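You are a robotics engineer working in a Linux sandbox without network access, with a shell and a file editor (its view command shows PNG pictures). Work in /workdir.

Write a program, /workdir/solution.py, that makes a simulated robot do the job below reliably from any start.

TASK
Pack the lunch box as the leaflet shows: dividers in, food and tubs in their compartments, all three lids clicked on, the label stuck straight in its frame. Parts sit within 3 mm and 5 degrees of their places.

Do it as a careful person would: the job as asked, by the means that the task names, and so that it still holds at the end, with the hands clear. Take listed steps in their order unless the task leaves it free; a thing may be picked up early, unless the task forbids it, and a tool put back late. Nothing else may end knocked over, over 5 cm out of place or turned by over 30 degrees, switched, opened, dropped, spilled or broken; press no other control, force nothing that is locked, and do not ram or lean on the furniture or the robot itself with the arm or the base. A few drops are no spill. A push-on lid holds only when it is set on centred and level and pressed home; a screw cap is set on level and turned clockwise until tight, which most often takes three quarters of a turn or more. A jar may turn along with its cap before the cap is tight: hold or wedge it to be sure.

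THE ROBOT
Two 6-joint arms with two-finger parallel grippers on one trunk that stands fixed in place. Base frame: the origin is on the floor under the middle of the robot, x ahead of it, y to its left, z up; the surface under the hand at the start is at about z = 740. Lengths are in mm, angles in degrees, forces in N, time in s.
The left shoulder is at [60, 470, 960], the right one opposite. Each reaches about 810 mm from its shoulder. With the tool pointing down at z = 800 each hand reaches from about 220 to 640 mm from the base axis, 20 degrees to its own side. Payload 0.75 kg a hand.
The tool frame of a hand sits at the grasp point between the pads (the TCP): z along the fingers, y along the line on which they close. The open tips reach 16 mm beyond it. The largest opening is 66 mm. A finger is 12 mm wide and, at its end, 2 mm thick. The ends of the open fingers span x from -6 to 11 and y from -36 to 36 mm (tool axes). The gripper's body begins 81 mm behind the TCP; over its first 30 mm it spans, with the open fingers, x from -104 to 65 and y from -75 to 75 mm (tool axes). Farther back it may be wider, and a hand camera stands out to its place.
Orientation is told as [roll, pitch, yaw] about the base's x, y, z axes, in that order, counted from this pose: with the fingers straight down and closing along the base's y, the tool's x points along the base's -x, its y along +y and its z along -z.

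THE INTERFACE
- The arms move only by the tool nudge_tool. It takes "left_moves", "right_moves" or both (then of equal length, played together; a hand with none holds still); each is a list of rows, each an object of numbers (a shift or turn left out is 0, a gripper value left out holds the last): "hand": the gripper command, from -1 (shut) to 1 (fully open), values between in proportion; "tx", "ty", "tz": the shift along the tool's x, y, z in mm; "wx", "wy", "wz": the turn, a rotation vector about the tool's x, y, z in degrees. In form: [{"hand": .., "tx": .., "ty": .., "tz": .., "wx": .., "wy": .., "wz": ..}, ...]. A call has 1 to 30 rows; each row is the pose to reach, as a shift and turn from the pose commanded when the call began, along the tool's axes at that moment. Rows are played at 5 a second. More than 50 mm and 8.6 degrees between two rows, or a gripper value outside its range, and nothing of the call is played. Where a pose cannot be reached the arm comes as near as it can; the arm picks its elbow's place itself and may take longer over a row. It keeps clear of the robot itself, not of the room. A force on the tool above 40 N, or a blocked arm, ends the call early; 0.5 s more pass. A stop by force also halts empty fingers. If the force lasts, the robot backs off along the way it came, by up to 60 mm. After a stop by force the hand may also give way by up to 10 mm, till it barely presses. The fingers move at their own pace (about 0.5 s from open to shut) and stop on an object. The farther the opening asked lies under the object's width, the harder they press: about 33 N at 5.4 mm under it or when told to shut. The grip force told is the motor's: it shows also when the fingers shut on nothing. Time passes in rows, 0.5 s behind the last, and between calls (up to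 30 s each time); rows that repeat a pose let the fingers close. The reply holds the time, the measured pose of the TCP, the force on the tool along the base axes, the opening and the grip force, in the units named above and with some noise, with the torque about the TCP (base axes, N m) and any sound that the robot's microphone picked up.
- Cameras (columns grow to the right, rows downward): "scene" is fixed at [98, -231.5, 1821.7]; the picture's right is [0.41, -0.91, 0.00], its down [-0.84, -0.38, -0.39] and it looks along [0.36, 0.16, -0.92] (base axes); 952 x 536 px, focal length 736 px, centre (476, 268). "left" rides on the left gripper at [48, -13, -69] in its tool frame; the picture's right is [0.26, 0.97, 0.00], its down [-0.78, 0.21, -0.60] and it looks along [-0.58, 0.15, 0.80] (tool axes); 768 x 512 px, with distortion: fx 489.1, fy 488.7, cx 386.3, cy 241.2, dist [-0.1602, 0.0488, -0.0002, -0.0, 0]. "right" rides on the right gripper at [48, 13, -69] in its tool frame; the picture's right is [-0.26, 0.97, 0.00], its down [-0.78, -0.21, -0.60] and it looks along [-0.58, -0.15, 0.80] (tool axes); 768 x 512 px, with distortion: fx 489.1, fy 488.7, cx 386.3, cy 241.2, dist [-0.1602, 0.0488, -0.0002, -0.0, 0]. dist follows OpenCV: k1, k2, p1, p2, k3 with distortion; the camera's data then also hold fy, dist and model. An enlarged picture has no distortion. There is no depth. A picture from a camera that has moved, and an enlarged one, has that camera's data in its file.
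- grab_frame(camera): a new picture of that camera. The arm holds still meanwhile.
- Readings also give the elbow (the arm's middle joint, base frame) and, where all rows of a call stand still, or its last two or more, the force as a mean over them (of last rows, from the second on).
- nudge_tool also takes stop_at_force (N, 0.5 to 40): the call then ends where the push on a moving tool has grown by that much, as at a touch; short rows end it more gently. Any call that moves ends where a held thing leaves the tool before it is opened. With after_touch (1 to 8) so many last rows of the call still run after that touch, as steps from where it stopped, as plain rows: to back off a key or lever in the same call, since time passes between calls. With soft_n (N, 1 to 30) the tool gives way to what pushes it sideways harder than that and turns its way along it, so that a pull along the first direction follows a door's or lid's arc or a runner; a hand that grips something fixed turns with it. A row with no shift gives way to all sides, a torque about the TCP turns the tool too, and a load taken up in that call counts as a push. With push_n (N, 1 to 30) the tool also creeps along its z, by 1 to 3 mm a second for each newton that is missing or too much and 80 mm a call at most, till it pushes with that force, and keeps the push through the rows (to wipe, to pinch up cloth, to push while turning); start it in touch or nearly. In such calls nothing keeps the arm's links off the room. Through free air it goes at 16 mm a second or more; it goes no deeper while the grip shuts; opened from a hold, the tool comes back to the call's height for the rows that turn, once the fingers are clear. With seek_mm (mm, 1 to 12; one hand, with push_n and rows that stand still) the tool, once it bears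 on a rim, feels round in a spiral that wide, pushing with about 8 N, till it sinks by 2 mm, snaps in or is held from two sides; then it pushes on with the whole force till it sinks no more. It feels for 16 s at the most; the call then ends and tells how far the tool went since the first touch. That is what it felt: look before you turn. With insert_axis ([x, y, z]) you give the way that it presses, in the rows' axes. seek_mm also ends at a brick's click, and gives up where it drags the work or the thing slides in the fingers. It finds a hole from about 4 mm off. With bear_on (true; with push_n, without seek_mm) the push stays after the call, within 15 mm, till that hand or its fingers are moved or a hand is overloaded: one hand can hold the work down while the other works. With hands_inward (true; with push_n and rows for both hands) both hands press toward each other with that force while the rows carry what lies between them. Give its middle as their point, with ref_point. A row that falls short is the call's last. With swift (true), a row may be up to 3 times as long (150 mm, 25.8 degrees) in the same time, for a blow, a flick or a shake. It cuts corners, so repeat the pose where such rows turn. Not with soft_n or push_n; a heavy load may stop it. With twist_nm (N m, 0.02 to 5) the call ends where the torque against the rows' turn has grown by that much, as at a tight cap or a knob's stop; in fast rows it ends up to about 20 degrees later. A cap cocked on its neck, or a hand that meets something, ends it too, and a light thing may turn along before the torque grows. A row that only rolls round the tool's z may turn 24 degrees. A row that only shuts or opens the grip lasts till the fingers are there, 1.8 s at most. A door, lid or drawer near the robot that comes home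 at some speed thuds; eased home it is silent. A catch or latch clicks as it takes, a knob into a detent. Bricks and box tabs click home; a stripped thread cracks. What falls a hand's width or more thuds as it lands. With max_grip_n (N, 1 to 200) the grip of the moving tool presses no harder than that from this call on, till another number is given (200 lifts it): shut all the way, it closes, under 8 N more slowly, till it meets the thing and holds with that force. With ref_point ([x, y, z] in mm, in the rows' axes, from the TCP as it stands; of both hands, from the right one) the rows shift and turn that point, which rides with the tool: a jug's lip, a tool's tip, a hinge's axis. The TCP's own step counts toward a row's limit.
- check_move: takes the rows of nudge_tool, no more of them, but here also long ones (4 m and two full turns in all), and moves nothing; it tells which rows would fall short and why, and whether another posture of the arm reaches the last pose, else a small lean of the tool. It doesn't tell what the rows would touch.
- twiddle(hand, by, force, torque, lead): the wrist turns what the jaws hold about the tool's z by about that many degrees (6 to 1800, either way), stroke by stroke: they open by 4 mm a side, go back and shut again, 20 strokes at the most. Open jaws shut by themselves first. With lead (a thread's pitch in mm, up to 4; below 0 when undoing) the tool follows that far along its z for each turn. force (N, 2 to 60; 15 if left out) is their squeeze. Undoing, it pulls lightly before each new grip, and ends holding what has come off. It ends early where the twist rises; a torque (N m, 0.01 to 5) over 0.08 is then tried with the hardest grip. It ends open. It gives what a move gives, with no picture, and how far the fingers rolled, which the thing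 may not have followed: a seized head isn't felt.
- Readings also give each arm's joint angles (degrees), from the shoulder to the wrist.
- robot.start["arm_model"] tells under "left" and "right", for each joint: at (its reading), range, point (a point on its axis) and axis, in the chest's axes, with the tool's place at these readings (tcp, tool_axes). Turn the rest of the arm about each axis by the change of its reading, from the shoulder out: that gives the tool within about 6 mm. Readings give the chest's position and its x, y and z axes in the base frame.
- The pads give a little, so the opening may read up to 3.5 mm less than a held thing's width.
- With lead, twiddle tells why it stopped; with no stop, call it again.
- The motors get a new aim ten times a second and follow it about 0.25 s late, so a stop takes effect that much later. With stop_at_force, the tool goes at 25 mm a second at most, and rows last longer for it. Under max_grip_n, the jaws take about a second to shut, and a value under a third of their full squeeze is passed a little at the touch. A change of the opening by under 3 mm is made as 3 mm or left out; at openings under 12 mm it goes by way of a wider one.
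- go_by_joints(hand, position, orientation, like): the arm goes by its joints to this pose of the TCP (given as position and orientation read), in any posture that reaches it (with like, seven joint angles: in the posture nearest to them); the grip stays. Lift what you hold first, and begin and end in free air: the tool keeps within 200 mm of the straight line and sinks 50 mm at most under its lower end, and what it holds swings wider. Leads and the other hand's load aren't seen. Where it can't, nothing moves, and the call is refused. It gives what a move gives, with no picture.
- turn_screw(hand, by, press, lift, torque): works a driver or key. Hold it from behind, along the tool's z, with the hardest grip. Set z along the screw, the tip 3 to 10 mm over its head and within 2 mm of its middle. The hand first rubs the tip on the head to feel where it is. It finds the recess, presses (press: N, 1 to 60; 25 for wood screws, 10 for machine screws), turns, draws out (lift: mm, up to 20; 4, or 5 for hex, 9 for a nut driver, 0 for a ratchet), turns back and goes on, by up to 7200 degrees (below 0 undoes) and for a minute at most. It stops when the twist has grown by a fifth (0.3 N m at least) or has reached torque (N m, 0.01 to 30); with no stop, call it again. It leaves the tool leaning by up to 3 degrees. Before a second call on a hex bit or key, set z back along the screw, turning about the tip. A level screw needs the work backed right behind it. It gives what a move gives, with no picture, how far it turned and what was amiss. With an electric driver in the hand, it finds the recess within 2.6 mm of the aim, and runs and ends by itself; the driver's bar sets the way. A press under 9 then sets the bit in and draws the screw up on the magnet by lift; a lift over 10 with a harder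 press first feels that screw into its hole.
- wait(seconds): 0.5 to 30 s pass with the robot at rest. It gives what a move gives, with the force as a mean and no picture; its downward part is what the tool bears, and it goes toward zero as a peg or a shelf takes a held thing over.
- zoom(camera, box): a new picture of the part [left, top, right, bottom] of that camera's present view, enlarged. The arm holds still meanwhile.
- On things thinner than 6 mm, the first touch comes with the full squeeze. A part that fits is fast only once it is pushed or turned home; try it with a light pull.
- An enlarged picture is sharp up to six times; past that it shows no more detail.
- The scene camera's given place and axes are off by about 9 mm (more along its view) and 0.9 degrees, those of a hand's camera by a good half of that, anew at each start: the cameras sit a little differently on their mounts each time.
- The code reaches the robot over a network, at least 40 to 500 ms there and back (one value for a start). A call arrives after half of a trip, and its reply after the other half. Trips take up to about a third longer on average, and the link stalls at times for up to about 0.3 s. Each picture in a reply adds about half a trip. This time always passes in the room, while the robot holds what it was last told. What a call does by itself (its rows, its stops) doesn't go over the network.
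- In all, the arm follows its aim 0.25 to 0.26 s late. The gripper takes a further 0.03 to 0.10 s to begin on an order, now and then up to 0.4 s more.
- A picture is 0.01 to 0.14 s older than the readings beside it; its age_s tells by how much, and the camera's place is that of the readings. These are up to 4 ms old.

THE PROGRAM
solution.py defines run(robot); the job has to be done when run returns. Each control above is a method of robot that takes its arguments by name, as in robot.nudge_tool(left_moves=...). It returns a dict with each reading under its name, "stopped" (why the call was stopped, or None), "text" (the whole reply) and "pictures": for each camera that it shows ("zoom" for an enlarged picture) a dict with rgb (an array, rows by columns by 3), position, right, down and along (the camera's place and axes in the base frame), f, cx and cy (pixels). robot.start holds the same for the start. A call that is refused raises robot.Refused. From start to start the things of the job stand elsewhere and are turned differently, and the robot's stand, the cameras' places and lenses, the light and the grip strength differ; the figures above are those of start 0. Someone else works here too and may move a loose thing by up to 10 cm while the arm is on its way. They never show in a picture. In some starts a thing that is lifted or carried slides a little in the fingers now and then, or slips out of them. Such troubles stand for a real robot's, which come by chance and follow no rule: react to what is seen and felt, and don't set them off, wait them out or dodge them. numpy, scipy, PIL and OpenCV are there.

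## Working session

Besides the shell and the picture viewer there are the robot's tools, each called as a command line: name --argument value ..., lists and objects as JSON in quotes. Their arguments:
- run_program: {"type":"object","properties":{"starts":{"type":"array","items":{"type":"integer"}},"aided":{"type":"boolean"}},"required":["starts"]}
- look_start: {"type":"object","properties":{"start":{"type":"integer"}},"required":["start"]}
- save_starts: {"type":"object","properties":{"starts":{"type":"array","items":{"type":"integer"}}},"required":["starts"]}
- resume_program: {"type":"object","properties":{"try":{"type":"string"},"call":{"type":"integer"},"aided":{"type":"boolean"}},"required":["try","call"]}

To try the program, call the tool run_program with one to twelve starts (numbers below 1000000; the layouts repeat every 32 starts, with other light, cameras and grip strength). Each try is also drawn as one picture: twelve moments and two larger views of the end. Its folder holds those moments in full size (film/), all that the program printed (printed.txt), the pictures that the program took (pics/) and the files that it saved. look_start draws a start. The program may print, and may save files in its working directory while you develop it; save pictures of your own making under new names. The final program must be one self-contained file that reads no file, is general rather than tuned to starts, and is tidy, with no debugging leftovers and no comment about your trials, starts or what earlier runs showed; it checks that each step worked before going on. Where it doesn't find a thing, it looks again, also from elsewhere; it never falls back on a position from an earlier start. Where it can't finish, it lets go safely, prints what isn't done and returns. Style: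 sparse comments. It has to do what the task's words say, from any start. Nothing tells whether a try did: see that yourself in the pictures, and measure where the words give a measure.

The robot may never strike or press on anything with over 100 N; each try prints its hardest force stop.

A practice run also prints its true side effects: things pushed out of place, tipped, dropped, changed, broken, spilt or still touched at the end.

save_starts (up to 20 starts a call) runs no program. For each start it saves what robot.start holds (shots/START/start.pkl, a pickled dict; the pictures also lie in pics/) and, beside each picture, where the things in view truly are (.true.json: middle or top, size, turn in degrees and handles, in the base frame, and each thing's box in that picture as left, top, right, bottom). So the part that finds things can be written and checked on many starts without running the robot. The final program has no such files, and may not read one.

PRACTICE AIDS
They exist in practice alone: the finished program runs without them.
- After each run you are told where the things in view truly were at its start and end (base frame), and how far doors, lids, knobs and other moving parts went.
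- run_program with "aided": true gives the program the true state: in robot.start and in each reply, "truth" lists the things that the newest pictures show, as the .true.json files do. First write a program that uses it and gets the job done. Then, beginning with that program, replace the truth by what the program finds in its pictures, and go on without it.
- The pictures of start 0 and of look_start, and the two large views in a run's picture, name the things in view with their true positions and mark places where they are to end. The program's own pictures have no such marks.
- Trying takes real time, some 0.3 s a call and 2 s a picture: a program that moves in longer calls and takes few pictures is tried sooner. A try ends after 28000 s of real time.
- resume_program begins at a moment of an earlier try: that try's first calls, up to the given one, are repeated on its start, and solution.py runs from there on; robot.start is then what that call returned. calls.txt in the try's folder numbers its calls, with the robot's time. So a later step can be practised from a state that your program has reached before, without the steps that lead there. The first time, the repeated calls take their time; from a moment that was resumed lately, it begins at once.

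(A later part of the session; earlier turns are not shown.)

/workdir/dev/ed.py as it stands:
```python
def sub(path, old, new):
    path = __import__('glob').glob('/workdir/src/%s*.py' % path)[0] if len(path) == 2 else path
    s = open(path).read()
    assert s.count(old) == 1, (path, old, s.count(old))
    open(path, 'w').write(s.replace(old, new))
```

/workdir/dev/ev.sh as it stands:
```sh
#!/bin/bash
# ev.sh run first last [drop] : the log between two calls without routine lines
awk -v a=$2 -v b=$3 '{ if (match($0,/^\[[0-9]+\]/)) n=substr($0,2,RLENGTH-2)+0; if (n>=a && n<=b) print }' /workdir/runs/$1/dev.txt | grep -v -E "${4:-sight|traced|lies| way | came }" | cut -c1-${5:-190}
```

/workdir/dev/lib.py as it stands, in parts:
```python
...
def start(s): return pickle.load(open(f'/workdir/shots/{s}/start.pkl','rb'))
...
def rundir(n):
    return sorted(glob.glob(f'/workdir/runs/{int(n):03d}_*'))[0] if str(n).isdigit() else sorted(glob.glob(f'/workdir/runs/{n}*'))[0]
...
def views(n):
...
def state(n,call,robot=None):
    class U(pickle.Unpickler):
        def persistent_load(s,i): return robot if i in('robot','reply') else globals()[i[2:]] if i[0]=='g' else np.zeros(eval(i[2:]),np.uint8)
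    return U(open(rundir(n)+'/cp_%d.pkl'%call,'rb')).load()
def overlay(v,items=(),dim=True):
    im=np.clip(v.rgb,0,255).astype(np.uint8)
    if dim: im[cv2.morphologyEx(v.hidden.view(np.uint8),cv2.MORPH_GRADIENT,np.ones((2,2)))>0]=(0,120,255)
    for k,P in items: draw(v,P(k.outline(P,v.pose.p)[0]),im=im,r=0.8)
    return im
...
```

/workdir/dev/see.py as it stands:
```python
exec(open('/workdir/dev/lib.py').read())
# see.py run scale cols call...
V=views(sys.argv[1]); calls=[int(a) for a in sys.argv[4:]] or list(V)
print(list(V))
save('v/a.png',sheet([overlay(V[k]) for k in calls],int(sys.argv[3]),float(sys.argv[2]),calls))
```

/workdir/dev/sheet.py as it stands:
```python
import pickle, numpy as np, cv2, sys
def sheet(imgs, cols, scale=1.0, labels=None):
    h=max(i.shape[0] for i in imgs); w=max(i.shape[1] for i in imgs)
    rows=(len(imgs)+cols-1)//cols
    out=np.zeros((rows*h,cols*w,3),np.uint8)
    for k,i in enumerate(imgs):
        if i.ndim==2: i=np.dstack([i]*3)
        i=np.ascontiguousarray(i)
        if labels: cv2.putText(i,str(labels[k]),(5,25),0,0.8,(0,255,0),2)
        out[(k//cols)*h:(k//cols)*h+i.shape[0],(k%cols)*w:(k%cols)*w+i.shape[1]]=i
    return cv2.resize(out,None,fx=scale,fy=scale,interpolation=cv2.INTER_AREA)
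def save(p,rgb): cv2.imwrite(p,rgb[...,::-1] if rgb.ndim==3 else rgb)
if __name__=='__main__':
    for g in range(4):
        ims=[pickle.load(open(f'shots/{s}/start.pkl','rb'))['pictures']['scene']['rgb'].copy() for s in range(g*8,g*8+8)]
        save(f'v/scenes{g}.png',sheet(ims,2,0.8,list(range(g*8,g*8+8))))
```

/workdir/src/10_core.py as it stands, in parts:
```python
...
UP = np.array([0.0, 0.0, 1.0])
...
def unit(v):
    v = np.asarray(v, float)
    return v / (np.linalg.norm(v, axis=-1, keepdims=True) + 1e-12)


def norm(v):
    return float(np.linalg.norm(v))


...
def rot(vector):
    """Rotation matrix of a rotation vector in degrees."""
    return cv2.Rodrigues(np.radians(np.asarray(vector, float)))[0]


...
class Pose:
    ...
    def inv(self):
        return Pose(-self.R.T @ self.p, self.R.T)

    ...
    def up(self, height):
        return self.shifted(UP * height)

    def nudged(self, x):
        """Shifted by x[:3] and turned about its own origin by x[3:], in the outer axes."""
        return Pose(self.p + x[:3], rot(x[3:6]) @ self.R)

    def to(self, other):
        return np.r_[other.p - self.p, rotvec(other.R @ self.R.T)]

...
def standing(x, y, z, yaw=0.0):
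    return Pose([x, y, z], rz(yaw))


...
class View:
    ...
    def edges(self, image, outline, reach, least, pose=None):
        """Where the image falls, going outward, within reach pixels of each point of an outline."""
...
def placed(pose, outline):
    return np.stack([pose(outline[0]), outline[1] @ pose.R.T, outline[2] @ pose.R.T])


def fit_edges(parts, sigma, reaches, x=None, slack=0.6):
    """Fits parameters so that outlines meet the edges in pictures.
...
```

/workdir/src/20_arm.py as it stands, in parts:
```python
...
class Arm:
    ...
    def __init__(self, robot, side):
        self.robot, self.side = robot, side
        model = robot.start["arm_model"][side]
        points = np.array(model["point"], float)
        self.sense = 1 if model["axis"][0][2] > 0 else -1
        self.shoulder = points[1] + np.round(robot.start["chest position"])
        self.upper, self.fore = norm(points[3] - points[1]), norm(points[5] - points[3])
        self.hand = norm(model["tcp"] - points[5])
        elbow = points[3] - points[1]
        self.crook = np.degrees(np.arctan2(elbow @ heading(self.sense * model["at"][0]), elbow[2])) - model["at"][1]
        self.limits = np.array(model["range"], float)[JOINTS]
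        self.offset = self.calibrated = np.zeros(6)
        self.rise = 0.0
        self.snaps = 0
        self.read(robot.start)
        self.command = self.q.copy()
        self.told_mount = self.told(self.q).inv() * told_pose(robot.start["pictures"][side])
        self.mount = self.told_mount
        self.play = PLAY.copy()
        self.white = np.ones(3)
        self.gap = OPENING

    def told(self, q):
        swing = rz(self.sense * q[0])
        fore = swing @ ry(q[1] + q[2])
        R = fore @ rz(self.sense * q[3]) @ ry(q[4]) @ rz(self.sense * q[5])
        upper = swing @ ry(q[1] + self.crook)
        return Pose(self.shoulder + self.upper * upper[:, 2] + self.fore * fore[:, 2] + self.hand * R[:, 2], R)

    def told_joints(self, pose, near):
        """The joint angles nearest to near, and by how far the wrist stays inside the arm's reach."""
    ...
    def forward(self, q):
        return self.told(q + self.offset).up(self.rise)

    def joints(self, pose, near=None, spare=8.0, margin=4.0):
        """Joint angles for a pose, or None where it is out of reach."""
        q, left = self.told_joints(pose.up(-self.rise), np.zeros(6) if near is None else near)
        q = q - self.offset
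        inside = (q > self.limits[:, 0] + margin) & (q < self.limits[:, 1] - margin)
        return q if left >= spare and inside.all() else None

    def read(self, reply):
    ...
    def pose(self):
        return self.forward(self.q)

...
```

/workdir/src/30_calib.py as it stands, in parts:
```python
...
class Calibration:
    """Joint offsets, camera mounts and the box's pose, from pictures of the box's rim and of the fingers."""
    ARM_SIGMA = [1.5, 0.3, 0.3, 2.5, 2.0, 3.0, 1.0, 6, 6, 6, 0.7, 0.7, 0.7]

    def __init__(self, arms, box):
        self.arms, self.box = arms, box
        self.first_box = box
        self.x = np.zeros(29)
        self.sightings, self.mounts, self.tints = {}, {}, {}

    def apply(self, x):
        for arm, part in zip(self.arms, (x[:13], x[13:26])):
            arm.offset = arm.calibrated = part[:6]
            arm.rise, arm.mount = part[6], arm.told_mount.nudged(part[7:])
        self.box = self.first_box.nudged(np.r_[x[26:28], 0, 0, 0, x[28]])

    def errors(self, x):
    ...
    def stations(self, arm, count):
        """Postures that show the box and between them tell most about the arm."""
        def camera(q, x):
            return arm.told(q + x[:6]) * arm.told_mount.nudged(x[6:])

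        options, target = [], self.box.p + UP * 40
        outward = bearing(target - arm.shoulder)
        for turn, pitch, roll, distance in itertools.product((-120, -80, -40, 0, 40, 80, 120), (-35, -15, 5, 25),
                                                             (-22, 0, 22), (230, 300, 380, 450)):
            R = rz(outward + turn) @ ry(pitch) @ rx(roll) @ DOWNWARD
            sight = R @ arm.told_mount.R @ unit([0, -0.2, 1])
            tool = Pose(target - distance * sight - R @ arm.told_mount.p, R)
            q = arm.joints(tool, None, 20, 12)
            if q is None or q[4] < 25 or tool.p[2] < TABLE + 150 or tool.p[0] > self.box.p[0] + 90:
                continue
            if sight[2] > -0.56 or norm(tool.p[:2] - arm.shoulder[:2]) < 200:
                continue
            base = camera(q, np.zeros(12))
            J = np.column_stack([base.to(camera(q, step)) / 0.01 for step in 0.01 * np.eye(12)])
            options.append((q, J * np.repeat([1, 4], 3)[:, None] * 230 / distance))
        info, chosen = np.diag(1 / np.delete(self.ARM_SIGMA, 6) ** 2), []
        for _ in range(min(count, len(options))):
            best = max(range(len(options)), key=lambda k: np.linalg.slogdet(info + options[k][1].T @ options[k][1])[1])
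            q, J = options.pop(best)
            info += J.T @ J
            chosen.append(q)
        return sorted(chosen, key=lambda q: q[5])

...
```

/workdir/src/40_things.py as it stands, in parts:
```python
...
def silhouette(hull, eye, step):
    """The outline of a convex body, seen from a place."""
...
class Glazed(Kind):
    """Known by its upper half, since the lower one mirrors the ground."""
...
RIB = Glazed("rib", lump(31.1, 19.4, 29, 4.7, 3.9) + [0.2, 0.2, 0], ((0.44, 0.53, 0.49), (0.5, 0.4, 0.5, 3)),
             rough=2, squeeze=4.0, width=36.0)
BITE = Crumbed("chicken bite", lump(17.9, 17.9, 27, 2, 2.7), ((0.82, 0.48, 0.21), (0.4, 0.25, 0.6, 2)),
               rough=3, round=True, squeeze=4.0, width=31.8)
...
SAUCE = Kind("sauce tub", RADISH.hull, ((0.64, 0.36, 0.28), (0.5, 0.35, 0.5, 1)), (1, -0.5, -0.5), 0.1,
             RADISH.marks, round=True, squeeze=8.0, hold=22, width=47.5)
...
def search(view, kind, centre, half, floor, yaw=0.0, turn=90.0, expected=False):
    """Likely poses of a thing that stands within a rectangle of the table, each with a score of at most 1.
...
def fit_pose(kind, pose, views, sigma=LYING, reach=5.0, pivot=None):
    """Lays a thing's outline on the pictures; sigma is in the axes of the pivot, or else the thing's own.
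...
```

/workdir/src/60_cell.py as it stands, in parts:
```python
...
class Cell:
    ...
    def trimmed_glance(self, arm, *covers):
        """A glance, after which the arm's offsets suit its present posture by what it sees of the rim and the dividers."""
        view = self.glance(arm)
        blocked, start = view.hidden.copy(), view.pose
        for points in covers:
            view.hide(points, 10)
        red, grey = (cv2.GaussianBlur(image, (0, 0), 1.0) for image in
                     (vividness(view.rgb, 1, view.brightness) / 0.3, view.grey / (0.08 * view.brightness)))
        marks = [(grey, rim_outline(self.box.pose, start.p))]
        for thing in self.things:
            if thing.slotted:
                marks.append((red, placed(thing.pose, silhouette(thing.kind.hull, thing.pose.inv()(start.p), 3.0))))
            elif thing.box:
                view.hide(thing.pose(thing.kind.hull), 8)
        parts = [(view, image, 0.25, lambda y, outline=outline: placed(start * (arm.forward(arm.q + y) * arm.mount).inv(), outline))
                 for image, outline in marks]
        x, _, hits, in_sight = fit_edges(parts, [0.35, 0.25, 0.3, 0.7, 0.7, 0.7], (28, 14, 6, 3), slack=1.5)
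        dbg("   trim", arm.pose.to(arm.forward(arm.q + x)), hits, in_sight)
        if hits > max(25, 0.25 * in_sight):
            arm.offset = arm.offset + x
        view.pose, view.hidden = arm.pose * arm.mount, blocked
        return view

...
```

```bash
cd /workdir && cat > /tmp/e.py <<'EOF'
exec(open('dev/ed.py').read())
sub('20', "        self.rise = 0.0\n", "        self.base = Pose()\n")
sub('20', "return self.told(q + self.offset).up(self.rise)", "return self.base * self.told(q + self.offset)")
sub('20', "self.told_joints(pose.up(-self.rise), ", "self.told_joints(self.base.inv() * pose, ")
sub('30', '''    """Joint offsets, camera mounts and the box's pose, from pictures of the box's rim and of the fingers."""
    ARM_SIGMA = [1.5, 0.3, 0.3, 2.5, 2.0, 3.0, 1.0, 6, 6, 6, 0.7, 0.7, 0.7]
''', '''    """The arms' errors and the box's pose, from pictures of the box's rim and of the fingers."""
    # For each arm: joint offsets, shift and tilt of its base, shift and turn of its camera.
    ARM_SIGMA = [1.5, 0.4, 0.4, 3, 2, 3] + [1.5, 2, 1.2, 0.3, 0.5] + [6, 6, 6, 0.7, 0.7, 0.7]
''')
sub('30', "self.x = np.zeros(29)", "self.x = np.zeros(37)")
sub('30', '''    def apply(self, x):
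        for arm, part in zip(self.arms, (x[:13], x[13:26])):
            arm.offset = arm.calibrated = part[:6]
            arm.rise, arm.mount = part[6], arm.told_mount.nudged(part[7:])
        self.box = self.first_box.nudged(np.r_[x[26:28], 0, 0, 0, x[28]])
''', '''    @staticmethod
    def parts(arm, x):
        return x[:6], Pose(arm.shoulder + x[6:9], rot([*x[9:11], 0])) * Pose(-arm.shoulder), arm.told_mount.nudged(x[11:])

    def apply(self, x):
        for arm, part in zip(self.arms, (x[:17], x[17:34])):
            arm.calibrated, arm.base, arm.mount = self.parts(arm, part)
            arm.offset = arm.calibrated
        self.box = self.first_box.nudged(np.r_[x[34:36], 0, 0, 0, x[36]])
''')
sub('30', '''            return arm.told(q + x[:6]) * arm.told_mount.nudged(x[6:])
''', '''            offset, base, mount = self.parts(arm, x)
            return base * arm.told(q + offset) * mount
''')
sub('30', '''            base = camera(q, np.zeros(12))
            J = np.column_stack([base.to(camera(q, step)) / 0.01 for step in 0.01 * np.eye(12)])''',
'''            eye = camera(q, np.zeros(17))
            J = np.column_stack([eye.to(camera(q, step)) / 0.01 for step in 0.01 * np.eye(17)])''')
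sub('30', "np.diag(1 / np.delete(self.ARM_SIGMA, 6) ** 2), []", "np.diag(1 / np.square(self.ARM_SIGMA)), []")
sub('60', '''                marks.append((red, placed(thing.pose, silhouette(thing.kind.hull, thing.pose.inv()(start.p), 3.0))))
''', '''                edges = silhouette(thing.kind.hull, thing.pose.inv()(start.p), 3.0)
                marks.append((red, placed(thing.pose, edges[:, edges[0, :, 2] > 30])))
''')
sub('60', '''        x, _, hits, in_sight = fit_edges(parts, [0.35, 0.25, 0.3, 0.7, 0.7, 0.7], (28, 14, 6, 3), slack=1.5)
''', '''        sigma = np.array([0.12, 0.1, 0.12, 0.25, 0.25, 0.25])
        x, _, hits, in_sight = fit_edges(parts, sigma, (20, 10, 5, 3), slack=2.0)
''')
sub('60', "if hits > max(25, 0.25 * in_sight):", "if hits > max(25, 0.25 * in_sight) and norm(x / sigma) < 7:")
EOF
python3 /tmp/e.py; grep -n "rise\b" src/20_arm.py src/30_calib.py; dev/ev.sh 042_start29 150 200 "traced" 200 | head -60; python3 dev/calls.py 042_start29 170 189 rib
```

```text
[152]       lower [ 1.05 -0.53  0.22 -0.17 -0.27  0.11] [ 0.2 -1.1  1.5]
[153]       lower [ 0.1  -0.35 -0.19  0.02 -0.04 -0.21] [ 1.5 -0.6  2. ]
[154]       lower [-0.18 -0.08 -0.87  0.    0.07 -0.24] [ 1.2 -2.7  2.5]
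[154]    release [-0.18 -0.08  0.63  0.    0.07 -0.24] [ 1.2 -2.7  2.5]
[159]       sight box [ 348.33 -123.21  740.  ] -90.2 score 1 fit 1.00 vis 1.00 [([346.0, -123.0, 765.0], -90.0, 0)]
[159]    lies long divider 0.92 [-0.    0.71] ('true', array([-0.,  1.,  0.]), 0, 0)
[159]    lies short divider 0.90 [-0.72  0.  ] ('true', array([-1. , -0.1,  0. ]), 0, 0)
[159]    lies short divider 0.91 [0.43 0.  ] ('true', array([1. , 1.1, 0. ]), 0, 0)
[159]    lies croquette True [ 1.35 -0.96] -1.2 ('true', array([ 0.9, -1.1,  0.8]), -1, 0)
== checkpoint 159 t 355.8
[161] rib left boxed cost 25.8 lean 30 [ 391.33 -123.35  744.  ] [  30.06   26.18  121.41   64.72   29.6  -106.54] None
[162]       way [ 0.36  1.24 -0.29 -0.26 -0.04  0.35]
[163]       came [ 0.04  0.68 -0.45 -0.02  0.31 -0.05]
[164]    spot [-3.81 15.61  0.  ]
[166]       lower [0.31 0.68 0.31 0.12 0.05 0.1 ] [-3.1  2.5  2.8]
[167]    grip [ 0.44 -0.73  0.18 -0.05 -0.06 -0.15] width 36.3 force 5.5
[168]       way [-0.77  4.23 -7.93  0.92  0.46  0.03]
[169]       came [ 0.96  1.83 -8.06  0.96 -0.1  -0.14]
[170]       sight box [ 348.29 -123.21  740.  ] -90.2 score 1 fit 1.00 vis 0.82 [([346.0, -123.0, 765.0], -90.0, 0)]
[171]    trim [ 0.69 -0.04  0.63 -0.08 -0.08  0.03] 58 121
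[171]    in hand [ 1.71  0.15 -1.96  0.05  0.53 -0.06] fit 0.63 vis 0.57 [ 392.73 -118.86  797.68] -90.3 1.5 [([390.0, -137.0, 807.0], -90.0, 7)]
[177]       lower [ 0.45 -0.88 -0.32  0.13 -0.01  0.11] [-3.1  1.6  1.5]
[178]       lower [ 0.3  -1.    0.49 -0.06 -0.03  0.  ] [ 0.1 -0.9  1.6]
[179]       lower [ 0.69 -1.23  4.41 -0.34 -0.14 -0.13] [-5.8  8.4  5.6]
[182]    release [ 0.77  0.07  1.97 -0.05 -0.2   0.1 ] [ 4.1 -5.   1.9]
[187]       sight box [ 348.38 -123.49  740.  ] -90.2 score 1 fit 1.00 vis 1.00 [([346.0, -124.0, 765.0], -90.0, 0)]
[187]    lies long divider 0.93 [0.   0.69] ('true', array([-0.,  1.,  0.]), 0, 0)
[187]    lies short divider 0.90 [-0.72  0.  ] ('true', array([-1. , -0.1,  0. ]), 0, 0)
[187]    lies short divider 0.76 [1.12 0.  ] ('true', array([-0. ,  1.1,  0. ]), 0, 1)
[187]    lies croquette True [ 1.36 -1.03] -1.2 ('true', array([-0.1, -1.1,  0.8]), -1, 0)
[187]    lies rib False [0. 0.] 0.0 ('true', array([16.9, -1. , 17.6]), -3, 57)
== checkpoint 187 t 409.6
FAILED the rib can't be brought to its place
Traceback (most recent call last):
  File "solution.py", line 2247, in run
    c.pack(contents)
    ~~~~~~^^^^^^^^^^
  File "solution.py", line 1906, in pack
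    self.fetch(thing)
    ~~~~~~~~~~^^^^^^^
  File "solution.py", line 1863, in fetch
    if self.move(thing, aside) or aside:
       ~~~~~~~~~^^^^^^^^^^^^^^
  File "solution.py", line 1830, in move
    raise Failed("the %s can't be brought to its place" % kind.name)
<run_path>.Failed: the rib can't be brought to its place
real 802 s, cpu 76 s, sim 409.6
170 zoom scene [('glazed rib', [390.0, -137.0, 807.0], -90.0, 7)]
171 grab_frame left [('glazed rib', [390.0, -137.0, 807.0], -90.0, 7)]
172 385.5 left 2 [ 5.05 -1.85 12.06  0.48 -0.07 -0.02] [392.3, -116.4, 820.9] [-6.5, -29.5, -82.2] F [-8.5, 12.4, 1.4] w 36.3 4.8  
173 386.6 left 1 [-15.15   0.4  -17.21  -0.99  -1.54   0.7 ] [393.1, -119.2, 826.1] [-6.0, -29.9, -82.8] F [6.2, -8.2, -2.1] w 36.3 4.4  
174 387.7 left 1 [-2.6   4.   -7.88 -0.12 -0.8  -0.86] [393.4, -120.6, 833.3] [-5.9, -30.7, -82.6] F [9.1, -13.5, -2.8] w 36.3 4.7  
175 388.7 left 1 [16.48 -2.51 18.76  0.8   2.38 -0.04] [391.1, -118.0, 828.3] [-6.5, -29.8, -82.5] F [-4.2, 6.1, 0.0] w 36.3 4.3  
176 389.8 left 1 [-7.67  0.59 -8.86 -0.62 -1.1   0.22] [392.7, -118.3, 827.8] [-6.2, -29.9, -82.3] F [2.6, -2.9, -1.3] w 36.3 4.4  
177 391.6 left 4 [17.21  4.8  23.74  0.52  0.5  -0.57] [393.5, -120.0, 811.9] [-6.4, -30.4, -82.0] F [-3.1, 1.6, 1.5] w 36.3 4.4  
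178 393.4 left 4 [ 8.14  1.5  13.06 -0.02 -0.07 -0.04] [393.6, -120.2, 797.1] [-6.4, -30.6, -82.0] F [0.1, -0.9, 1.6] w 36.3 4.9  
179 395.1 left 4 [ 8.37  1.5  13.41 -0.04  0.03 -0.07] [394.2, -120.5, 785.4] [-6.3, -30.9, -82.1] F [-5.8, 8.4, 5.6] w 36.3 4.6  
180 396.1 left 1 [ 2.52 -3.51  3.35  0.36  0.57 -0.02] [394.2, -119.7, 782.2] [-6.3, -30.8, -82.0] F [-6.3, 10.2, 4.1] w 36.3 5.3  
181 397.3 left 1 [ 0.73 -1.31  3.25 -0.03 -0.05  0.14] [394.3, -119.7, 781.8] [-6.3, -30.8, -82.0] F [-3.9, 6.9, 6.2] w 36.3 5.6  
182 398.4 left 1 [ -9.81  -0.92 -10.34  -0.37  -0.93   0.46] [394.3, -119.2, 781.4] [-6.2, -30.6, -81.9] F [4.1, -5.0, 1.9] w 36.3 5.1  
183 399.4 left 1 [0. 0. 0. 0. 0. 0.] [392.3, -118.3, 780.5] [-6.6, -30.3, -82.1] F [-5.5, 9.1, 0.4] w 43.2 0.1  
184 401.3 left 5 [ -4.52   3.91 -36.18  -0.45  -0.69  -0.06] [391.4, -106.3, 802.5] [-6.5, -30.5, -81.9] F [8.8, -13.2, -2.7] w 43.2 0.0  
185 408.1 left 30 [ 409.68  -67.34 -543.96  -30.07   17.69  -92.3 ] [299.4, 522.2, 1064.4] [-2.9, -1.1, 10.6] F [5.0, 1.0, 1.3] w 43.2 0.1  
186 409.6 left 3 [19.88 12.89  0.99 -0.89  0.86 -4.07] [276.2, 531.3, 1063.2] [-2.1, 0.0, 14.9] F [2.8, 0.3, 1.8] w 43.2 0.1  
187 zoom scene [('glazed rib', [388.0, -141.0, 776.0], -93.0, 57)]
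188 zoom scene [('glazed rib', [388.0, -141.0, 776.0], -93.0, 57)]
189 zoom scene [('glazed rib', [388.0, -141.0, 776.0], -93.0, 57)]
```

```bash
cd /workdir && cat > dev/t_spot.py <<'EOF'
exec(open('/workdir/dev/lib.py').read())
import re
def before(n,call):
    cps=sorted(int(f.split('_')[-1][:-4]) for f in glob.glob(rundir(n)+'/cp_*.pkl')); return max(c for c in cps if c<=call)
ims=[];labs=[]
for n,call,kind,word in (('042_start29',164,RIB,'rib'),('042_start29',171,RIB,'rib'),('042_start26',181,RIB,'rib'),('042_start28',217,RIB,'rib'),('041_start31',162,RIB,'rib'),('041_start46',299,BITE,'bite'),('041_start8',413,SAUCE,'sauce'),('042_start28',325,BITE,'bite')):
    V=views(n)
    if call not in V: call=max(k for k in V if k<=call)
    v=V[call]; c=state(n,before(n,call))
    t=[t for t in c.things if t.kind is kind and not t.box][0]
    tr=[x for x in v.truth if word in x['name']]
    print(n,call,t.pose.p,t.pose.yaw,[(x['centre'],x['yaw']) for x in tr])
    ims.append(overlay(v,[(kind,t.pose)])); labs.append(n+' %d'%call)
save('v/a.png',sheet(ims,3,0.62,labs))
EOF
python3 dev/t_spot.py
```

```text
042_start29 164 [361.54 186.6  744.  ] -87.9777132746314 [([356.0, 187.0, 758.0], -88.0)]
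042_start29 171 [361.54 186.6  744.  ] -87.9777132746314 [([390.0, -137.0, 807.0], -90.0)]
042_start26 181 [404.32  61.43 744.  ] -93.16083188962695 [([393.0, 158.0, 758.0], -94.0)]
042_start28 217 [296. -72. 740.] -2.0038826707626962e-17 [([286.0, -111.0, 754.0], 4.0)]
041_start31 162 [313.46 282.26 744.  ] -82.99737017774193 [([306.0, 285.0, 758.0], -84.0)]
041_start46 299 [308.  18. 740.] -29.999999999999954 [([308.0, 17.0, 754.0], -126.0), ([322.0, 245.0, 758.0], -90.0), ([481.0, -98.0, 758.0], -119.0)]
041_start8 413 [346. -30. 740.] -14.999999999999982 [([345.0, -30.0, 755.0], -13.0)]
042_start28 317 [340.91  94.7  744.  ] -7.955992594578373e-07 [([496.0, -250.0, 758.0], -167.0), ([344.0, 164.0, 758.0], -88.0), ([346.0, 97.0, 758.0], -88.0)]
```

View /workdir/v/a.png

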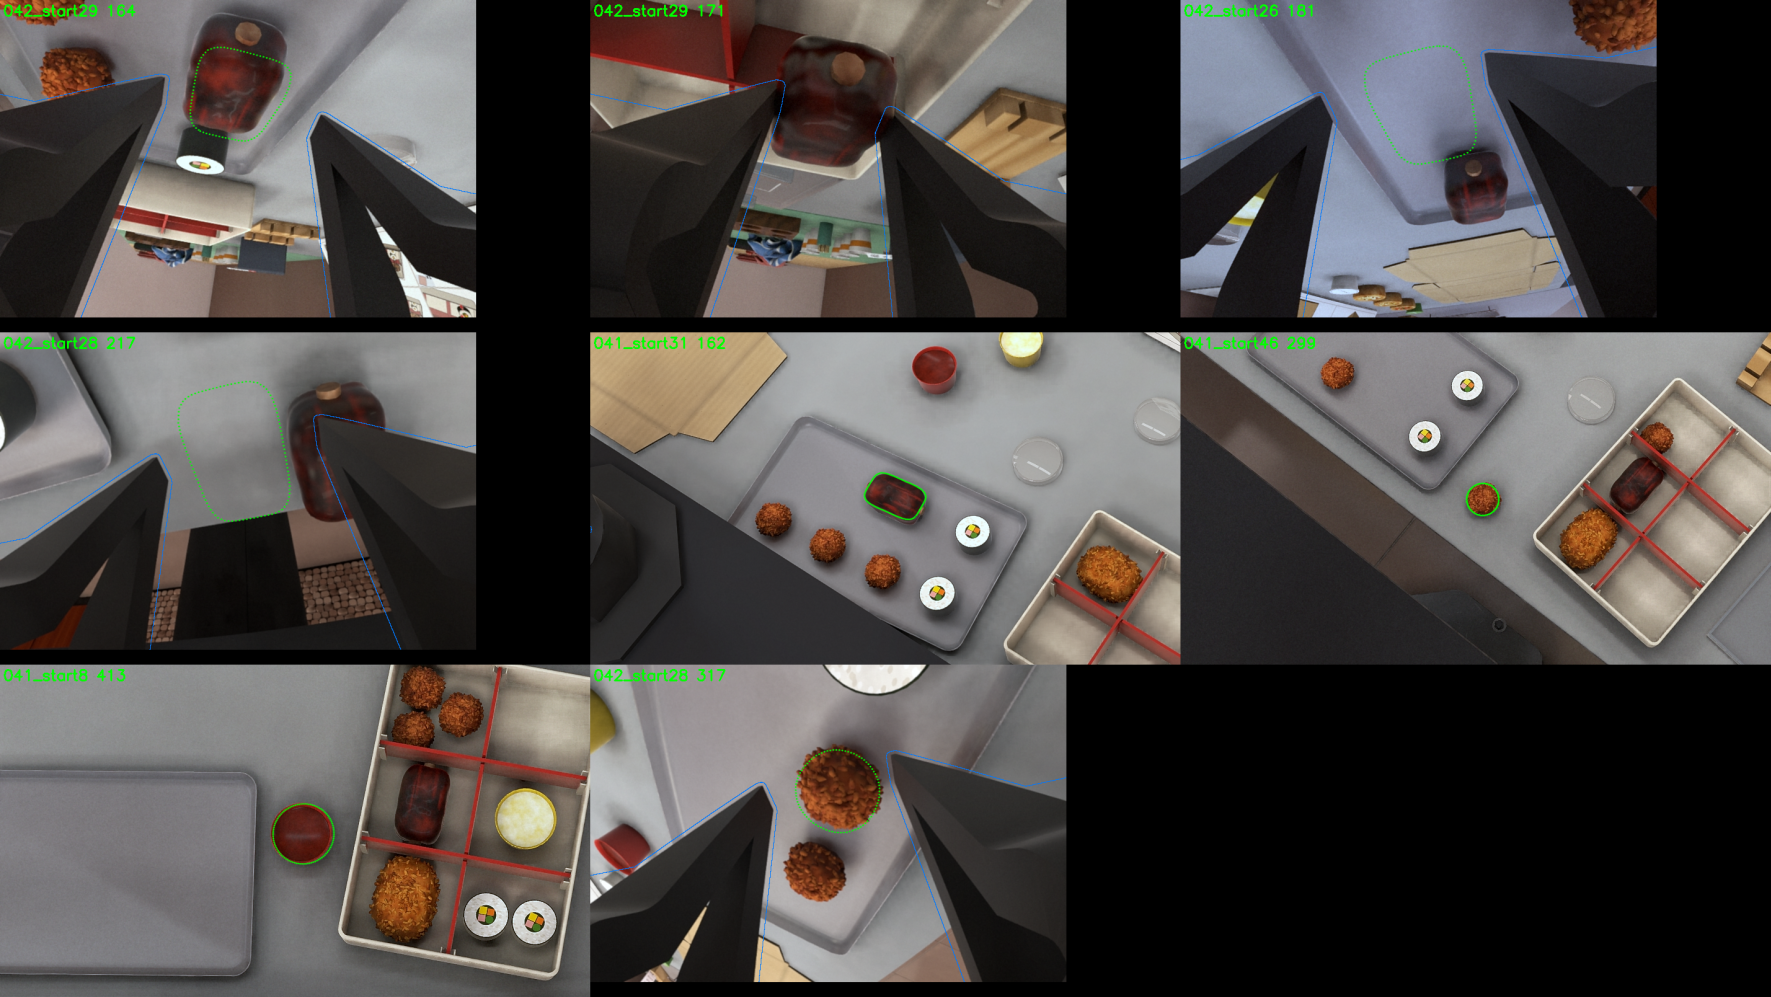

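```bash
cd /workdir && cat >> dev/lib.py <<'EOF'
def before(n,call):
    cps=sorted(int(f.split('_')[-1][:-4]) for f in glob.glob(rundir(n)+'/cp_*.pkl')); return max(c for c in cps if c<=call)
EOF
cat > dev/t_rib.py <<'EOF'
exec(open('/workdir/dev/lib.py').read())
import re
def dbg(*a): pass
def upper(s,pose,eye): return silhouette(s.hull[s.hull[:,2]>0.51*s.height],pose.inv()(eye),1.5)
def full(s,pose,eye): return silhouette(s.hull,pose.inv()(eye),1.5)
def mid(s,pose,eye): return silhouette(s.hull[s.hull[:,2]>0.2*s.height],pose.inv()(eye),1.5)
def part(s,pose,eye): o=full(s,pose,eye); return o[:,o[0,:,2]>0.4*s.height]
ims=[];labs=[]
for d in sorted(glob.glob('/workdir/runs/04[12]_*')):
    n=os.path.basename(d); txt=open(d+'/dev.txt').read(); V=None
    b=re.search(r'box \[(.*?)\] \S+ \[\(\[(.*?)\]',txt)
    if not b: continue
    off=np.array(b[1].split(),float)-np.array(b[2].split(','),float); off[2]=0
    for blk in txt.split('== checkpoint')[1:]:
        if not re.search(r'\] rib (left|right)',blk): continue
        V=V or views(n)
        for call,what in re.findall(r'\[(\d+)\]    (spot|in hand)',blk):
            v=V[int(call)]; t=[x for x in v.truth if 'rib' in x['name']]
            if not t: continue
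            t=t[0]; P=standing(*(t['centre']+off-14*UP),t['yaw']); out=[]
            sight=unit(P(UP*14)-v.pose.p); fw=unit(sight*[1,1,0])
            for f in (upper,mid,full,part):
                Glazed.outline=f; Q,fit,vis=fit_pose(RIB,P,[v],reach=6.0); Q,fit,vis=fit_pose(RIB,Q,[v],reach=3.0)
                out.append('%5.1f %4.1f %.2f'%((Q.p-P.p)@fw,np.cross(fw,Q.p-P.p)[2],fit))
            print(n,call,what[:4],'tilt',t['tilt'],'obl %2.0f'%np.degrees(np.arccos(-sight[2])),' | '.join(out))
            Glazed.outline=full
            if what=='in hand' and len(ims)<12: ims.append(overlay(v,[(RIB,fit_pose(RIB,P,[v],reach=6.0)[0])])); labs.append(n+' '+call)
save('v/a.png',sheet(ims,4,0.55,labs))
EOF
python3 dev/t_rib.py
```

```text
041_start11 200 spot tilt 0 obl 28  -0.8 -0.9 0.87 |  -0.9 -0.9 0.94 |  -0.9 -0.9 0.94 |  -1.0 -0.8 0.96
041_start11 214 spot tilt 0 obl 28   0.9 -0.7 0.78 |   2.7 -0.5 0.68 |   2.7 -0.5 0.68 |  -0.4 -1.0 0.79
041_start11 226 in h tilt 0 obl 29  -0.2  0.4 0.67 |   0.4  0.6 0.71 |   0.5  0.6 0.71 |   0.7  0.8 0.65
041_start17 168 spot tilt 0 obl 35  -0.6  0.8 0.81 |  -0.4  0.8 0.92 |  -0.4  0.8 0.92 |  -0.6  0.8 0.95
041_start17 184 spot tilt 0 obl 46   2.5  3.0 0.67 |   1.8  3.0 0.83 |   1.9  3.1 0.88 |   2.9  3.0 0.93
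041_start17 194 in h tilt 1 obl 51  -0.2  1.3 0.55 |  -2.3  1.3 0.69 |  -2.1  1.3 0.78 |  -0.6  1.3 0.74
041_start18 181 spot tilt 0 obl 29  -0.4  5.6 0.88 |  -0.4  5.7 0.96 |  -0.4  5.7 0.96 |  -0.6  5.6 0.97
041_start18 199 spot tilt 0 obl 25   1.1  1.3 0.96 |   1.2  1.3 0.89 |   1.2  1.3 0.90 |   1.0  1.3 0.99
041_start18 207 in h tilt 2 obl 28  -0.7  1.1 0.86 |  -0.1  1.3 0.90 |  -0.1  1.3 0.86 |  -0.4  1.2 0.94
041_start2 175 spot tilt 0 obl 32  -1.5 -1.4 0.87 |  -0.4 -1.7 0.88 |  -0.4 -1.7 0.90 |  -1.2 -1.5 0.93
041_start2 190 spot tilt 0 obl 25  -1.7  1.2 0.87 |  -1.8  1.2 0.82 |  -1.8  1.1 0.81 |  -2.0  1.1 0.97
041_start2 201 in h tilt 0 obl 32  -1.7 -0.4 0.68 |  -1.2 -0.5 0.77 |  -1.3 -0.5 0.75 |  -1.3 -0.4 0.90
041_start21 193 spot tilt 0 obl 27  -0.0  1.2 0.90 |  -0.2  1.2 0.94 |  -0.2  1.2 0.94 |  -0.2  1.2 1.00
041_start21 206 spot tilt 0 obl 21  -0.2  2.5 0.91 |  -0.1  2.5 0.92 |  -0.1  2.5 0.92 |  -0.1  2.5 0.92
041_start21 214 in h tilt 1 obl 29  -0.7  1.0 0.79 |  -0.6  1.0 0.81 |  -0.6  1.0 0.81 |  -0.8  0.9 0.93
041_start26 222 spot tilt 0 obl 48  -1.2 -5.0 0.77 |  -1.3 -4.9 0.92 |  -0.9 -4.9 0.93 |  -0.9 -5.0 0.97
041_start26 233 in h tilt 2 obl 48  -1.9  0.3 0.67 |  -0.3  0.3 0.76 |  -0.1  0.2 0.78 |  -1.9  0.5 0.94
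041_start3 195 spot tilt 0 obl 28  -1.1 -5.4 0.90 |  -1.2 -5.3 0.90 |  -1.2 -5.3 0.89 |  -1.2 -5.3 0.97
041_start3 211 spot tilt 0 obl 32   0.9  2.2 0.69 |   2.2  2.4 0.62 |   2.1  2.4 0.63 |   2.7  2.2 0.57
041_start3 219 in h tilt 0 obl 31  -1.7  1.0 0.74 |  -1.9  1.0 0.64 |  -1.8  1.0 0.67 |  -2.9  0.6 0.73
041_start31 171 spot tilt 0 obl 37  -2.9 -0.5 0.82 |  -2.9 -0.5 0.91 |  -2.9 -0.5 0.91 |  -2.9 -0.5 0.98
041_start31 177 in h tilt 1 obl 39  -2.0 -0.4 0.72 |  -2.0 -0.3 0.81 |  -2.0 -0.3 0.85 |  -1.7 -0.5 0.93
041_start37 165 spot tilt 0 obl 48  -2.0  6.6 0.78 |  -2.3  6.5 0.88 |  -1.9  6.7 0.91 |  -1.9  6.6 0.97
041_start37 172 in h tilt 1 obl 46  -0.2 -0.1 0.54 |   3.3 -0.7 0.62 |   3.4 -0.7 0.62 |  11.3 -0.3 0.67
041_start46 203 spot tilt 0 obl 28   0.6 -0.7 0.89 |   0.5 -0.7 0.91 |   0.6 -0.7 0.90 |   0.6 -0.7 0.97
041_start46 219 spot tilt 0 obl 31  -1.5 -1.0 0.88 |  -1.2 -1.0 0.95 |  -1.2 -1.0 0.94 |  -1.4 -1.0 0.96
041_start46 227 in h tilt 1 obl 32  -1.5 -0.5 0.77 |  -0.9 -0.6 0.87 |  -0.9 -0.6 0.90 |  -0.6 -0.5 0.92
041_start8 173 spot tilt 0 obl 28  -0.8 -0.9 0.88 |  -0.9 -0.8 0.89 |  -0.9 -0.8 0.90 |  -0.9 -0.9 0.94
041_start8 189 spot tilt 0 obl 27   0.4 -0.3 0.88 |   0.8 -0.3 0.83 |   0.8 -0.3 0.84 |   0.7 -0.3 0.92
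041_start8 197 in h tilt 0 obl 32   0.3  0.6 0.84 |   0.3  0.6 0.86 |   0.3  0.6 0.84 |   0.6  0.6 0.98
042_start12 185 spot tilt 0 obl 49  -2.3 -1.2 0.78 |  -2.3 -1.1 0.91 |  -1.8 -1.1 0.96 |  -2.1 -1.2 0.99
042_start12 192 in h tilt 1 obl 50   3.9 -1.1 0.47 |  -2.3  0.0 0.74 |  -2.0  0.1 0.74 |   4.5 -1.1 0.74
042_start16 195 spot tilt 0 obl 29  -0.6 -1.2 0.88 |  -0.7 -1.2 0.91 |  -0.7 -1.2 0.93 |  -0.7 -1.2 0.96
042_start16 210 spot tilt 0 obl 28  -0.7 -0.3 0.85 |  -0.8 -0.3 0.85 |  -0.8 -0.3 0.86 |  -1.0 -0.3 0.99
042_start16 218 in h tilt 1 obl 27   0.7 -0.2 0.87 |   1.0 -0.1 0.91 |   1.0 -0.1 0.92 |   0.5 -0.3 0.97
042_start2 176 spot tilt 0 obl 31  -1.5 -1.6 0.87 |  -0.5 -1.9 0.91 |  -0.5 -1.9 0.92 |  -1.2 -1.7 0.93
042_start2 191 spot tilt 0 obl 27  -1.6  1.3 0.88 |  -1.6  1.3 0.80 |  -1.6  1.3 0.81 |  -1.7  1.3 0.96
042_start2 201 in h tilt 1 obl 34  -3.0 -0.2 0.69 |  -2.0 -0.3 0.81 |  -2.1 -0.3 0.83 |  -2.3  0.1 0.83
042_start26 190 spot tilt 0 obl 49  -1.6 -2.3 0.75 |  -3.3 -1.9 0.87 |  -2.7 -2.0 0.88 |  -1.0 -2.2 0.90
042_start26 204 spot tilt 0 obl 25  -1.8  3.0 0.86 |  -0.9  3.3 0.75 |  -1.1  3.2 0.75 |  -3.4  2.5 0.93
042_start26 215 in h tilt 1 obl 28  -1.4 -0.5 0.91 |  -1.4 -0.5 0.97 |  -1.5 -0.5 0.99 |  -2.0 -0.7 0.85
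042_start28 195 spot tilt 0 obl 28   0.1  2.0 0.87 |  -0.0  2.0 0.95 |  -0.0  2.0 0.95 |   0.1  2.0 0.97
042_start28 225 spot tilt 0 obl 29  -0.5 -0.6 0.95 |  -0.4 -0.5 0.89 |  -0.4 -0.5 0.91 |  -0.6 -0.6 0.99
042_start28 232 in h tilt 0 obl 34  -2.9 -0.1 0.67 |  -1.7  0.3 0.87 |  -1.7  0.3 0.84 |  -1.1  0.5 0.93
042_start29 164 spot tilt 0 obl 55  -4.2 -0.0 0.63 |  -5.7  0.2 0.86 |  -4.9  0.1 0.88 |  -3.5 -0.1 0.81
042_start29 171 in h tilt 7 obl 59  -9.1 -1.7 0.57 |  -4.3 -1.0 0.81 |  -2.8 -0.8 0.61 |  -9.2 -1.9 0.73
042_start3 182 spot tilt 0 obl 27  -0.0 -4.3 0.90 |   0.3 -4.4 0.88 |   0.3 -4.4 0.86 |  -0.2 -4.2 0.96
042_start3 197 spot tilt 0 obl 22  -1.7 -1.2 0.92 |  -1.7 -1.2 0.92 |  -1.7 -1.2 0.93 |  -1.8 -1.2 0.97
042_start3 208 in h tilt 1 obl 33  -1.3 -0.4 0.76 |  -1.3 -0.5 0.89 |  -1.3 -0.5 0.89 |  -1.2 -0.4 0.93
042_start37 193 spot tilt 0 obl 47  -2.0  6.1 0.78 |  -1.9  6.1 0.92 |  -1.6  6.2 0.89 |  -1.6  6.1 0.96
042_start37 200 in h tilt 1 obl 46  -1.1 -0.6 0.55 |   2.5  0.4 0.76 |   2.5  0.4 0.72 |  -0.6  1.0 0.73
042_start46 186 spot tilt 0 obl 27   0.3 -0.9 0.88 |   0.3 -0.9 0.86 |   0.5 -1.0 0.84 |   0.2 -0.9 0.97
042_start46 199 spot tilt 0 obl 30  -1.4 -0.9 0.87 |  -0.9 -0.9 0.93 |  -0.9 -0.9 0.93 |  -1.2 -0.9 0.98
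042_start46 207 in h tilt 1 obl 31  -0.8 -0.4 0.76 |  -0.3 -0.4 0.84 |  -0.3 -0.4 0.82 |  -0.3 -0.4 0.94
042_start8 192 spot tilt 0 obl 36  -0.5 -0.7 0.83 |  -0.3 -0.7 0.95 |  -0.4 -0.7 0.94 |  -0.4 -0.7 0.99
042_start8 211 spot tilt 0 obl 30  -0.1  0.6 0.93 |  -0.0  0.6 0.96 |  -0.0  0.6 0.96 |  -0.1  0.6 0.99
042_start8 221 in h tilt 1 obl 34  -1.7  0.0 0.82 |  -0.9  0.1 0.95 |  -0.9  0.1 0.98 |  -0.9  0.1 1.00
```

```bash
cd /workdir && dev/ev.sh 042_start37 215 291 "traced|divider" 200 | head -70; python3 dev/see.py 042_start37 0.6 3 272 277 278 280 289 291 | cut -c1-10
```

```text
[215]       sight box [ 304.87 -228.84  740.  ] -83.5 score 1 fit 1.00 vis 1.00 [([306.0, -233.0, 765.0], -85.0, 0)]
[215]    lies croquette True [0.38 0.22] 0.1 ('true', array([-0.4,  0.5,  0.8]), 0, 0)
[215]    lies rib True [-1.87  0.64] 1.2 ('true', array([-2. ,  0.4, -0.4]), 1, 0)
== checkpoint 215 t 524.6
[217] chicken bite left relay cost 2.8 lean 12 [292. -66. 740.] [ 50.12  17.8  133.71  22.4   17.08  30.84] [64.48 55.   59.56  9.52 53.04 46.01]
[218]       way [ 0.3   2.4  -1.51 -0.1  -0.01  0.24]
[219]       came [ 1.21  1.79 -0.71  0.26 -0.26 -0.1 ]
[220]    spot [3.19 3.7  0.  ]
[222]       lower [ 3.83 -1.19  1.34 -0.13 -0.49  0.04] [-2.7  4.   3.7]
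[225]    grip [-2.89  0.78 -0.97  0.07  0.16 -0.45] width 30.7 force 3.3
[226]       way [ 1.51  2.9  -3.23  0.6   0.19  0.22]
[227]       came [ 0.37  2.21 -5.84  0.67  0.06  0.24]
[228]       lower [ 0.22  2.39 -2.49  0.78  0.16  0.24] [-1.6  4.4  4.1]
[229]    release [0.55 1.09 0.36 0.54 0.01 0.13] [-0.7  3.7 -1.7]
== checkpoint 233 t 579.9
[235] chicken bite right boxed cost 20.4 lean 25 [ 372.91 -282.45  744.  ] [ 67.8   48.12  76.29 -20.78  72.41  21.1 ] [ 39.57  20.87 132.65 -64.72  19.75  -6.85]
[236]       way [ 1.4  -2.57 -5.26 -0.63 -0.26 -0.33]
[237]       came [ 1.84 -1.82 -3.58 -0.75 -0.24  0.01]
[238]    spot [0.36 0.98 0.  ]
[243]       lower [ 0.32 -1.36 -1.35 -0.08 -0.04  0.33] [-1.8 -3.3  3.3]
[244]    grip [ 0.56 -2.65 -2.06 -0.4  -0.17  0.08] width 33.1 force 4.1
[245]       way [-0.61  0.29 -1.34  0.25  0.38  0.24]
[246]       came [-0.98  1.34  0.37  0.52  0.09 -0.13]
[247]       sight box [ 304.91 -228.76  740.  ] -83.4 score 1 fit 1.00 vis 0.61 [([306.0, -233.0, 765.0], -85.0, 0)]
[248]    trim [ 0.72 -0.02 -0.63  0.09 -0.02  0.06] 55 79
[248]    in hand [ 1.93 -0.45  0.04  0.   -0.    0.  ] fit 1.05 vis 0.64 [ 372.4  -283.46  804.52] 36.5 0.7 [([374.0, -288.0, 818.0], -49.0, 1)]
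[250]       lower [-1.26 -0.32  0.27 -0.12  0.28 -0.08] [ 0.5 -1.3  3.4]
[251]       lower [ 1.31 -0.54  0.57  0.21 -0.4  -0.07] [1.2 1.3 2.3]
[252]       lower [ 2.59  0.94  1.77  0.1  -0.18 -0.48] [-3.  -3.   4.6]
[255]    release [ 0.28 -0.01  1.8  -0.28 -0.26 -0.08] [ 4.3  1.5 -0.6]
[259]       sight box [ 293.55 -234.39  740.  ] -81.9 score 1 fit 1.00 vis 1.00 [([295.0, -238.0, 765.0], -83.0, 0)]
[259]    lies croquette True [0.5  0.04] 0.3 ('true', array([0.8, 0.3, 0.8]), 0, 0)
[259]    lies rib True [-2.2   0.11] 0.4 ('true', array([-1.6, -0.5, -0.4]), 0, 0)
[259]    lies chicken bite True [4.45 6.26] -60.0 ('true', array([4.9, 4.7, 0.5]), 40, 0)
== checkpoint 259 t 645.6
[259] chicken bite right boxed cost 45.1 lean 25 [ 363.   -286.15  744.  ] [ 17.03  21.01 132.35  62.07  24.37 136.07] [ 39.97  19.75 135.15 -69.04  18.77  -3.38]
[260]       way [ 0.01  0.13 -1.2   0.26  0.17  0.03]
[261]       came [ 0.93  0.15  0.9  -0.12 -0.07 -0.23]
[262]    trim [ 0.33 -0.08 -0.85 -0.06  0.04  0.  ] 117 248
[266]       lower [ 2.53 -0.79  0.54 -0.2  -0.11  0.  ] [-2.9 -0.9  1.2]
[267]       lower [ 1.26  0.31  0.85 -0.12 -0.26 -0.15] [-2.6 -1.6  2.7]
[268]       lower [ 1.23  3.12  2.32  0.16 -0.49  0.12] [-3.6 -0.7  6.8]
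[272]    grip [-0.36 -2.04 -1.59 -0.18  0.2   0.28] width 30.7 force 4.0
   <call 274 t=684.4> stopped in row 8 (right hand): the held thing left the tool; the commanded pose is now the measured one []
[274]    mishap the right hand was stopped on its way
[274]    mishap the right hand was stopped on its way
[276]       sight box [ 292.55 -239.64  740.  ] -81.7 score 1 fit 1.00 vis 1.00 [([294.0, -244.0, 765.0], -83.0, 0)]
[276]    lies croquette True [0.46 0.3 ] -0.1 ('true', array([-0.2,  0.5,  0.8]), 1, 0)
[276]    lies rib True [-2.35  0.2 ] 0.4 ('true', array([-2.6, -0.3, -0.4]), 0, 0)
== checkpoint 276 t 688.2
[277] chicken bite right boxed cost 32.7 lean 25 [ 362.22 -291.11  744.  ] [ 34.29  29.08 113.98 -13.11  60.75  47.27] [ 39.26  18.74 136.05 -69.11  18.43  -4.2 ]
[278]       way [ 0.68 -0.79 -1.65 -0.23  0.11 -0.03]
[279]       came [ 0.5  -1.97 -1.03 -0.49 -0.14  0.02]
[280]    trim [ 0.43 -0.25  0.14  0.22  0.16  0.06] 110 126
[283]       lower [-0.33  0.35 -0.25  0.11  0.09  0.13] [1.5 1.6 3.1]
[284]       lower [ 0.05  0.22 -0.01  0.14  0.21  0.15] [ 0.6 -0.2  2.1]
[285]       lower [ 0.43 -0.39 -0.46  0.15  0.04  0.17] [1.3 0.4 2.4]
[286]    grip [-0.42 -2.3  -0.99 -0.43 -0.01 -0.33] width 29.0 force 4.6
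   <call 287 t=711.8> stopped in row 4 (right hand): the held thing left the tool; the commanded pose is now the measured one []
[287]    mishap the right hand was stopped on its way
[287]    mishap the right hand was stopped on its way
[289]       sight box [ 292.57 -239.59  740.  ] -81.7 score 1 fit 1.00 vis 1.00 [([293.0, -243.0, 765.0], -83.0, 0)]
[289]    lies croquette True [0.36 0.3 ] 0.4 ('true', array([1. , 1.3, 0.8]), 1, 0)
[289]    lies rib True [-2.33  0.21] 0.4 ('true', array([-1.5,  0.5, -0.4]), 0, 0)
== checkpoint 289 t 715.7
FAILED the chicken bite can't be brought to its place
Traceback (most recent call last):
  File "solution.py", line 2247, in run
    c.pack(contents)
    ~~~~~~^^^^^^^^^^
[3, 4, 58,Traceback (most recent call last):
  File "/workdir/dev/see.py", line 5, in <module>
    save('v/a.png',sheet([overlay(V[k]) for k in calls],int(sys.argv[3]),float(sys.argv[2]),calls))
                                  ~^^^
  File "<string>", line 65, in __getitem__
KeyError: 272
```

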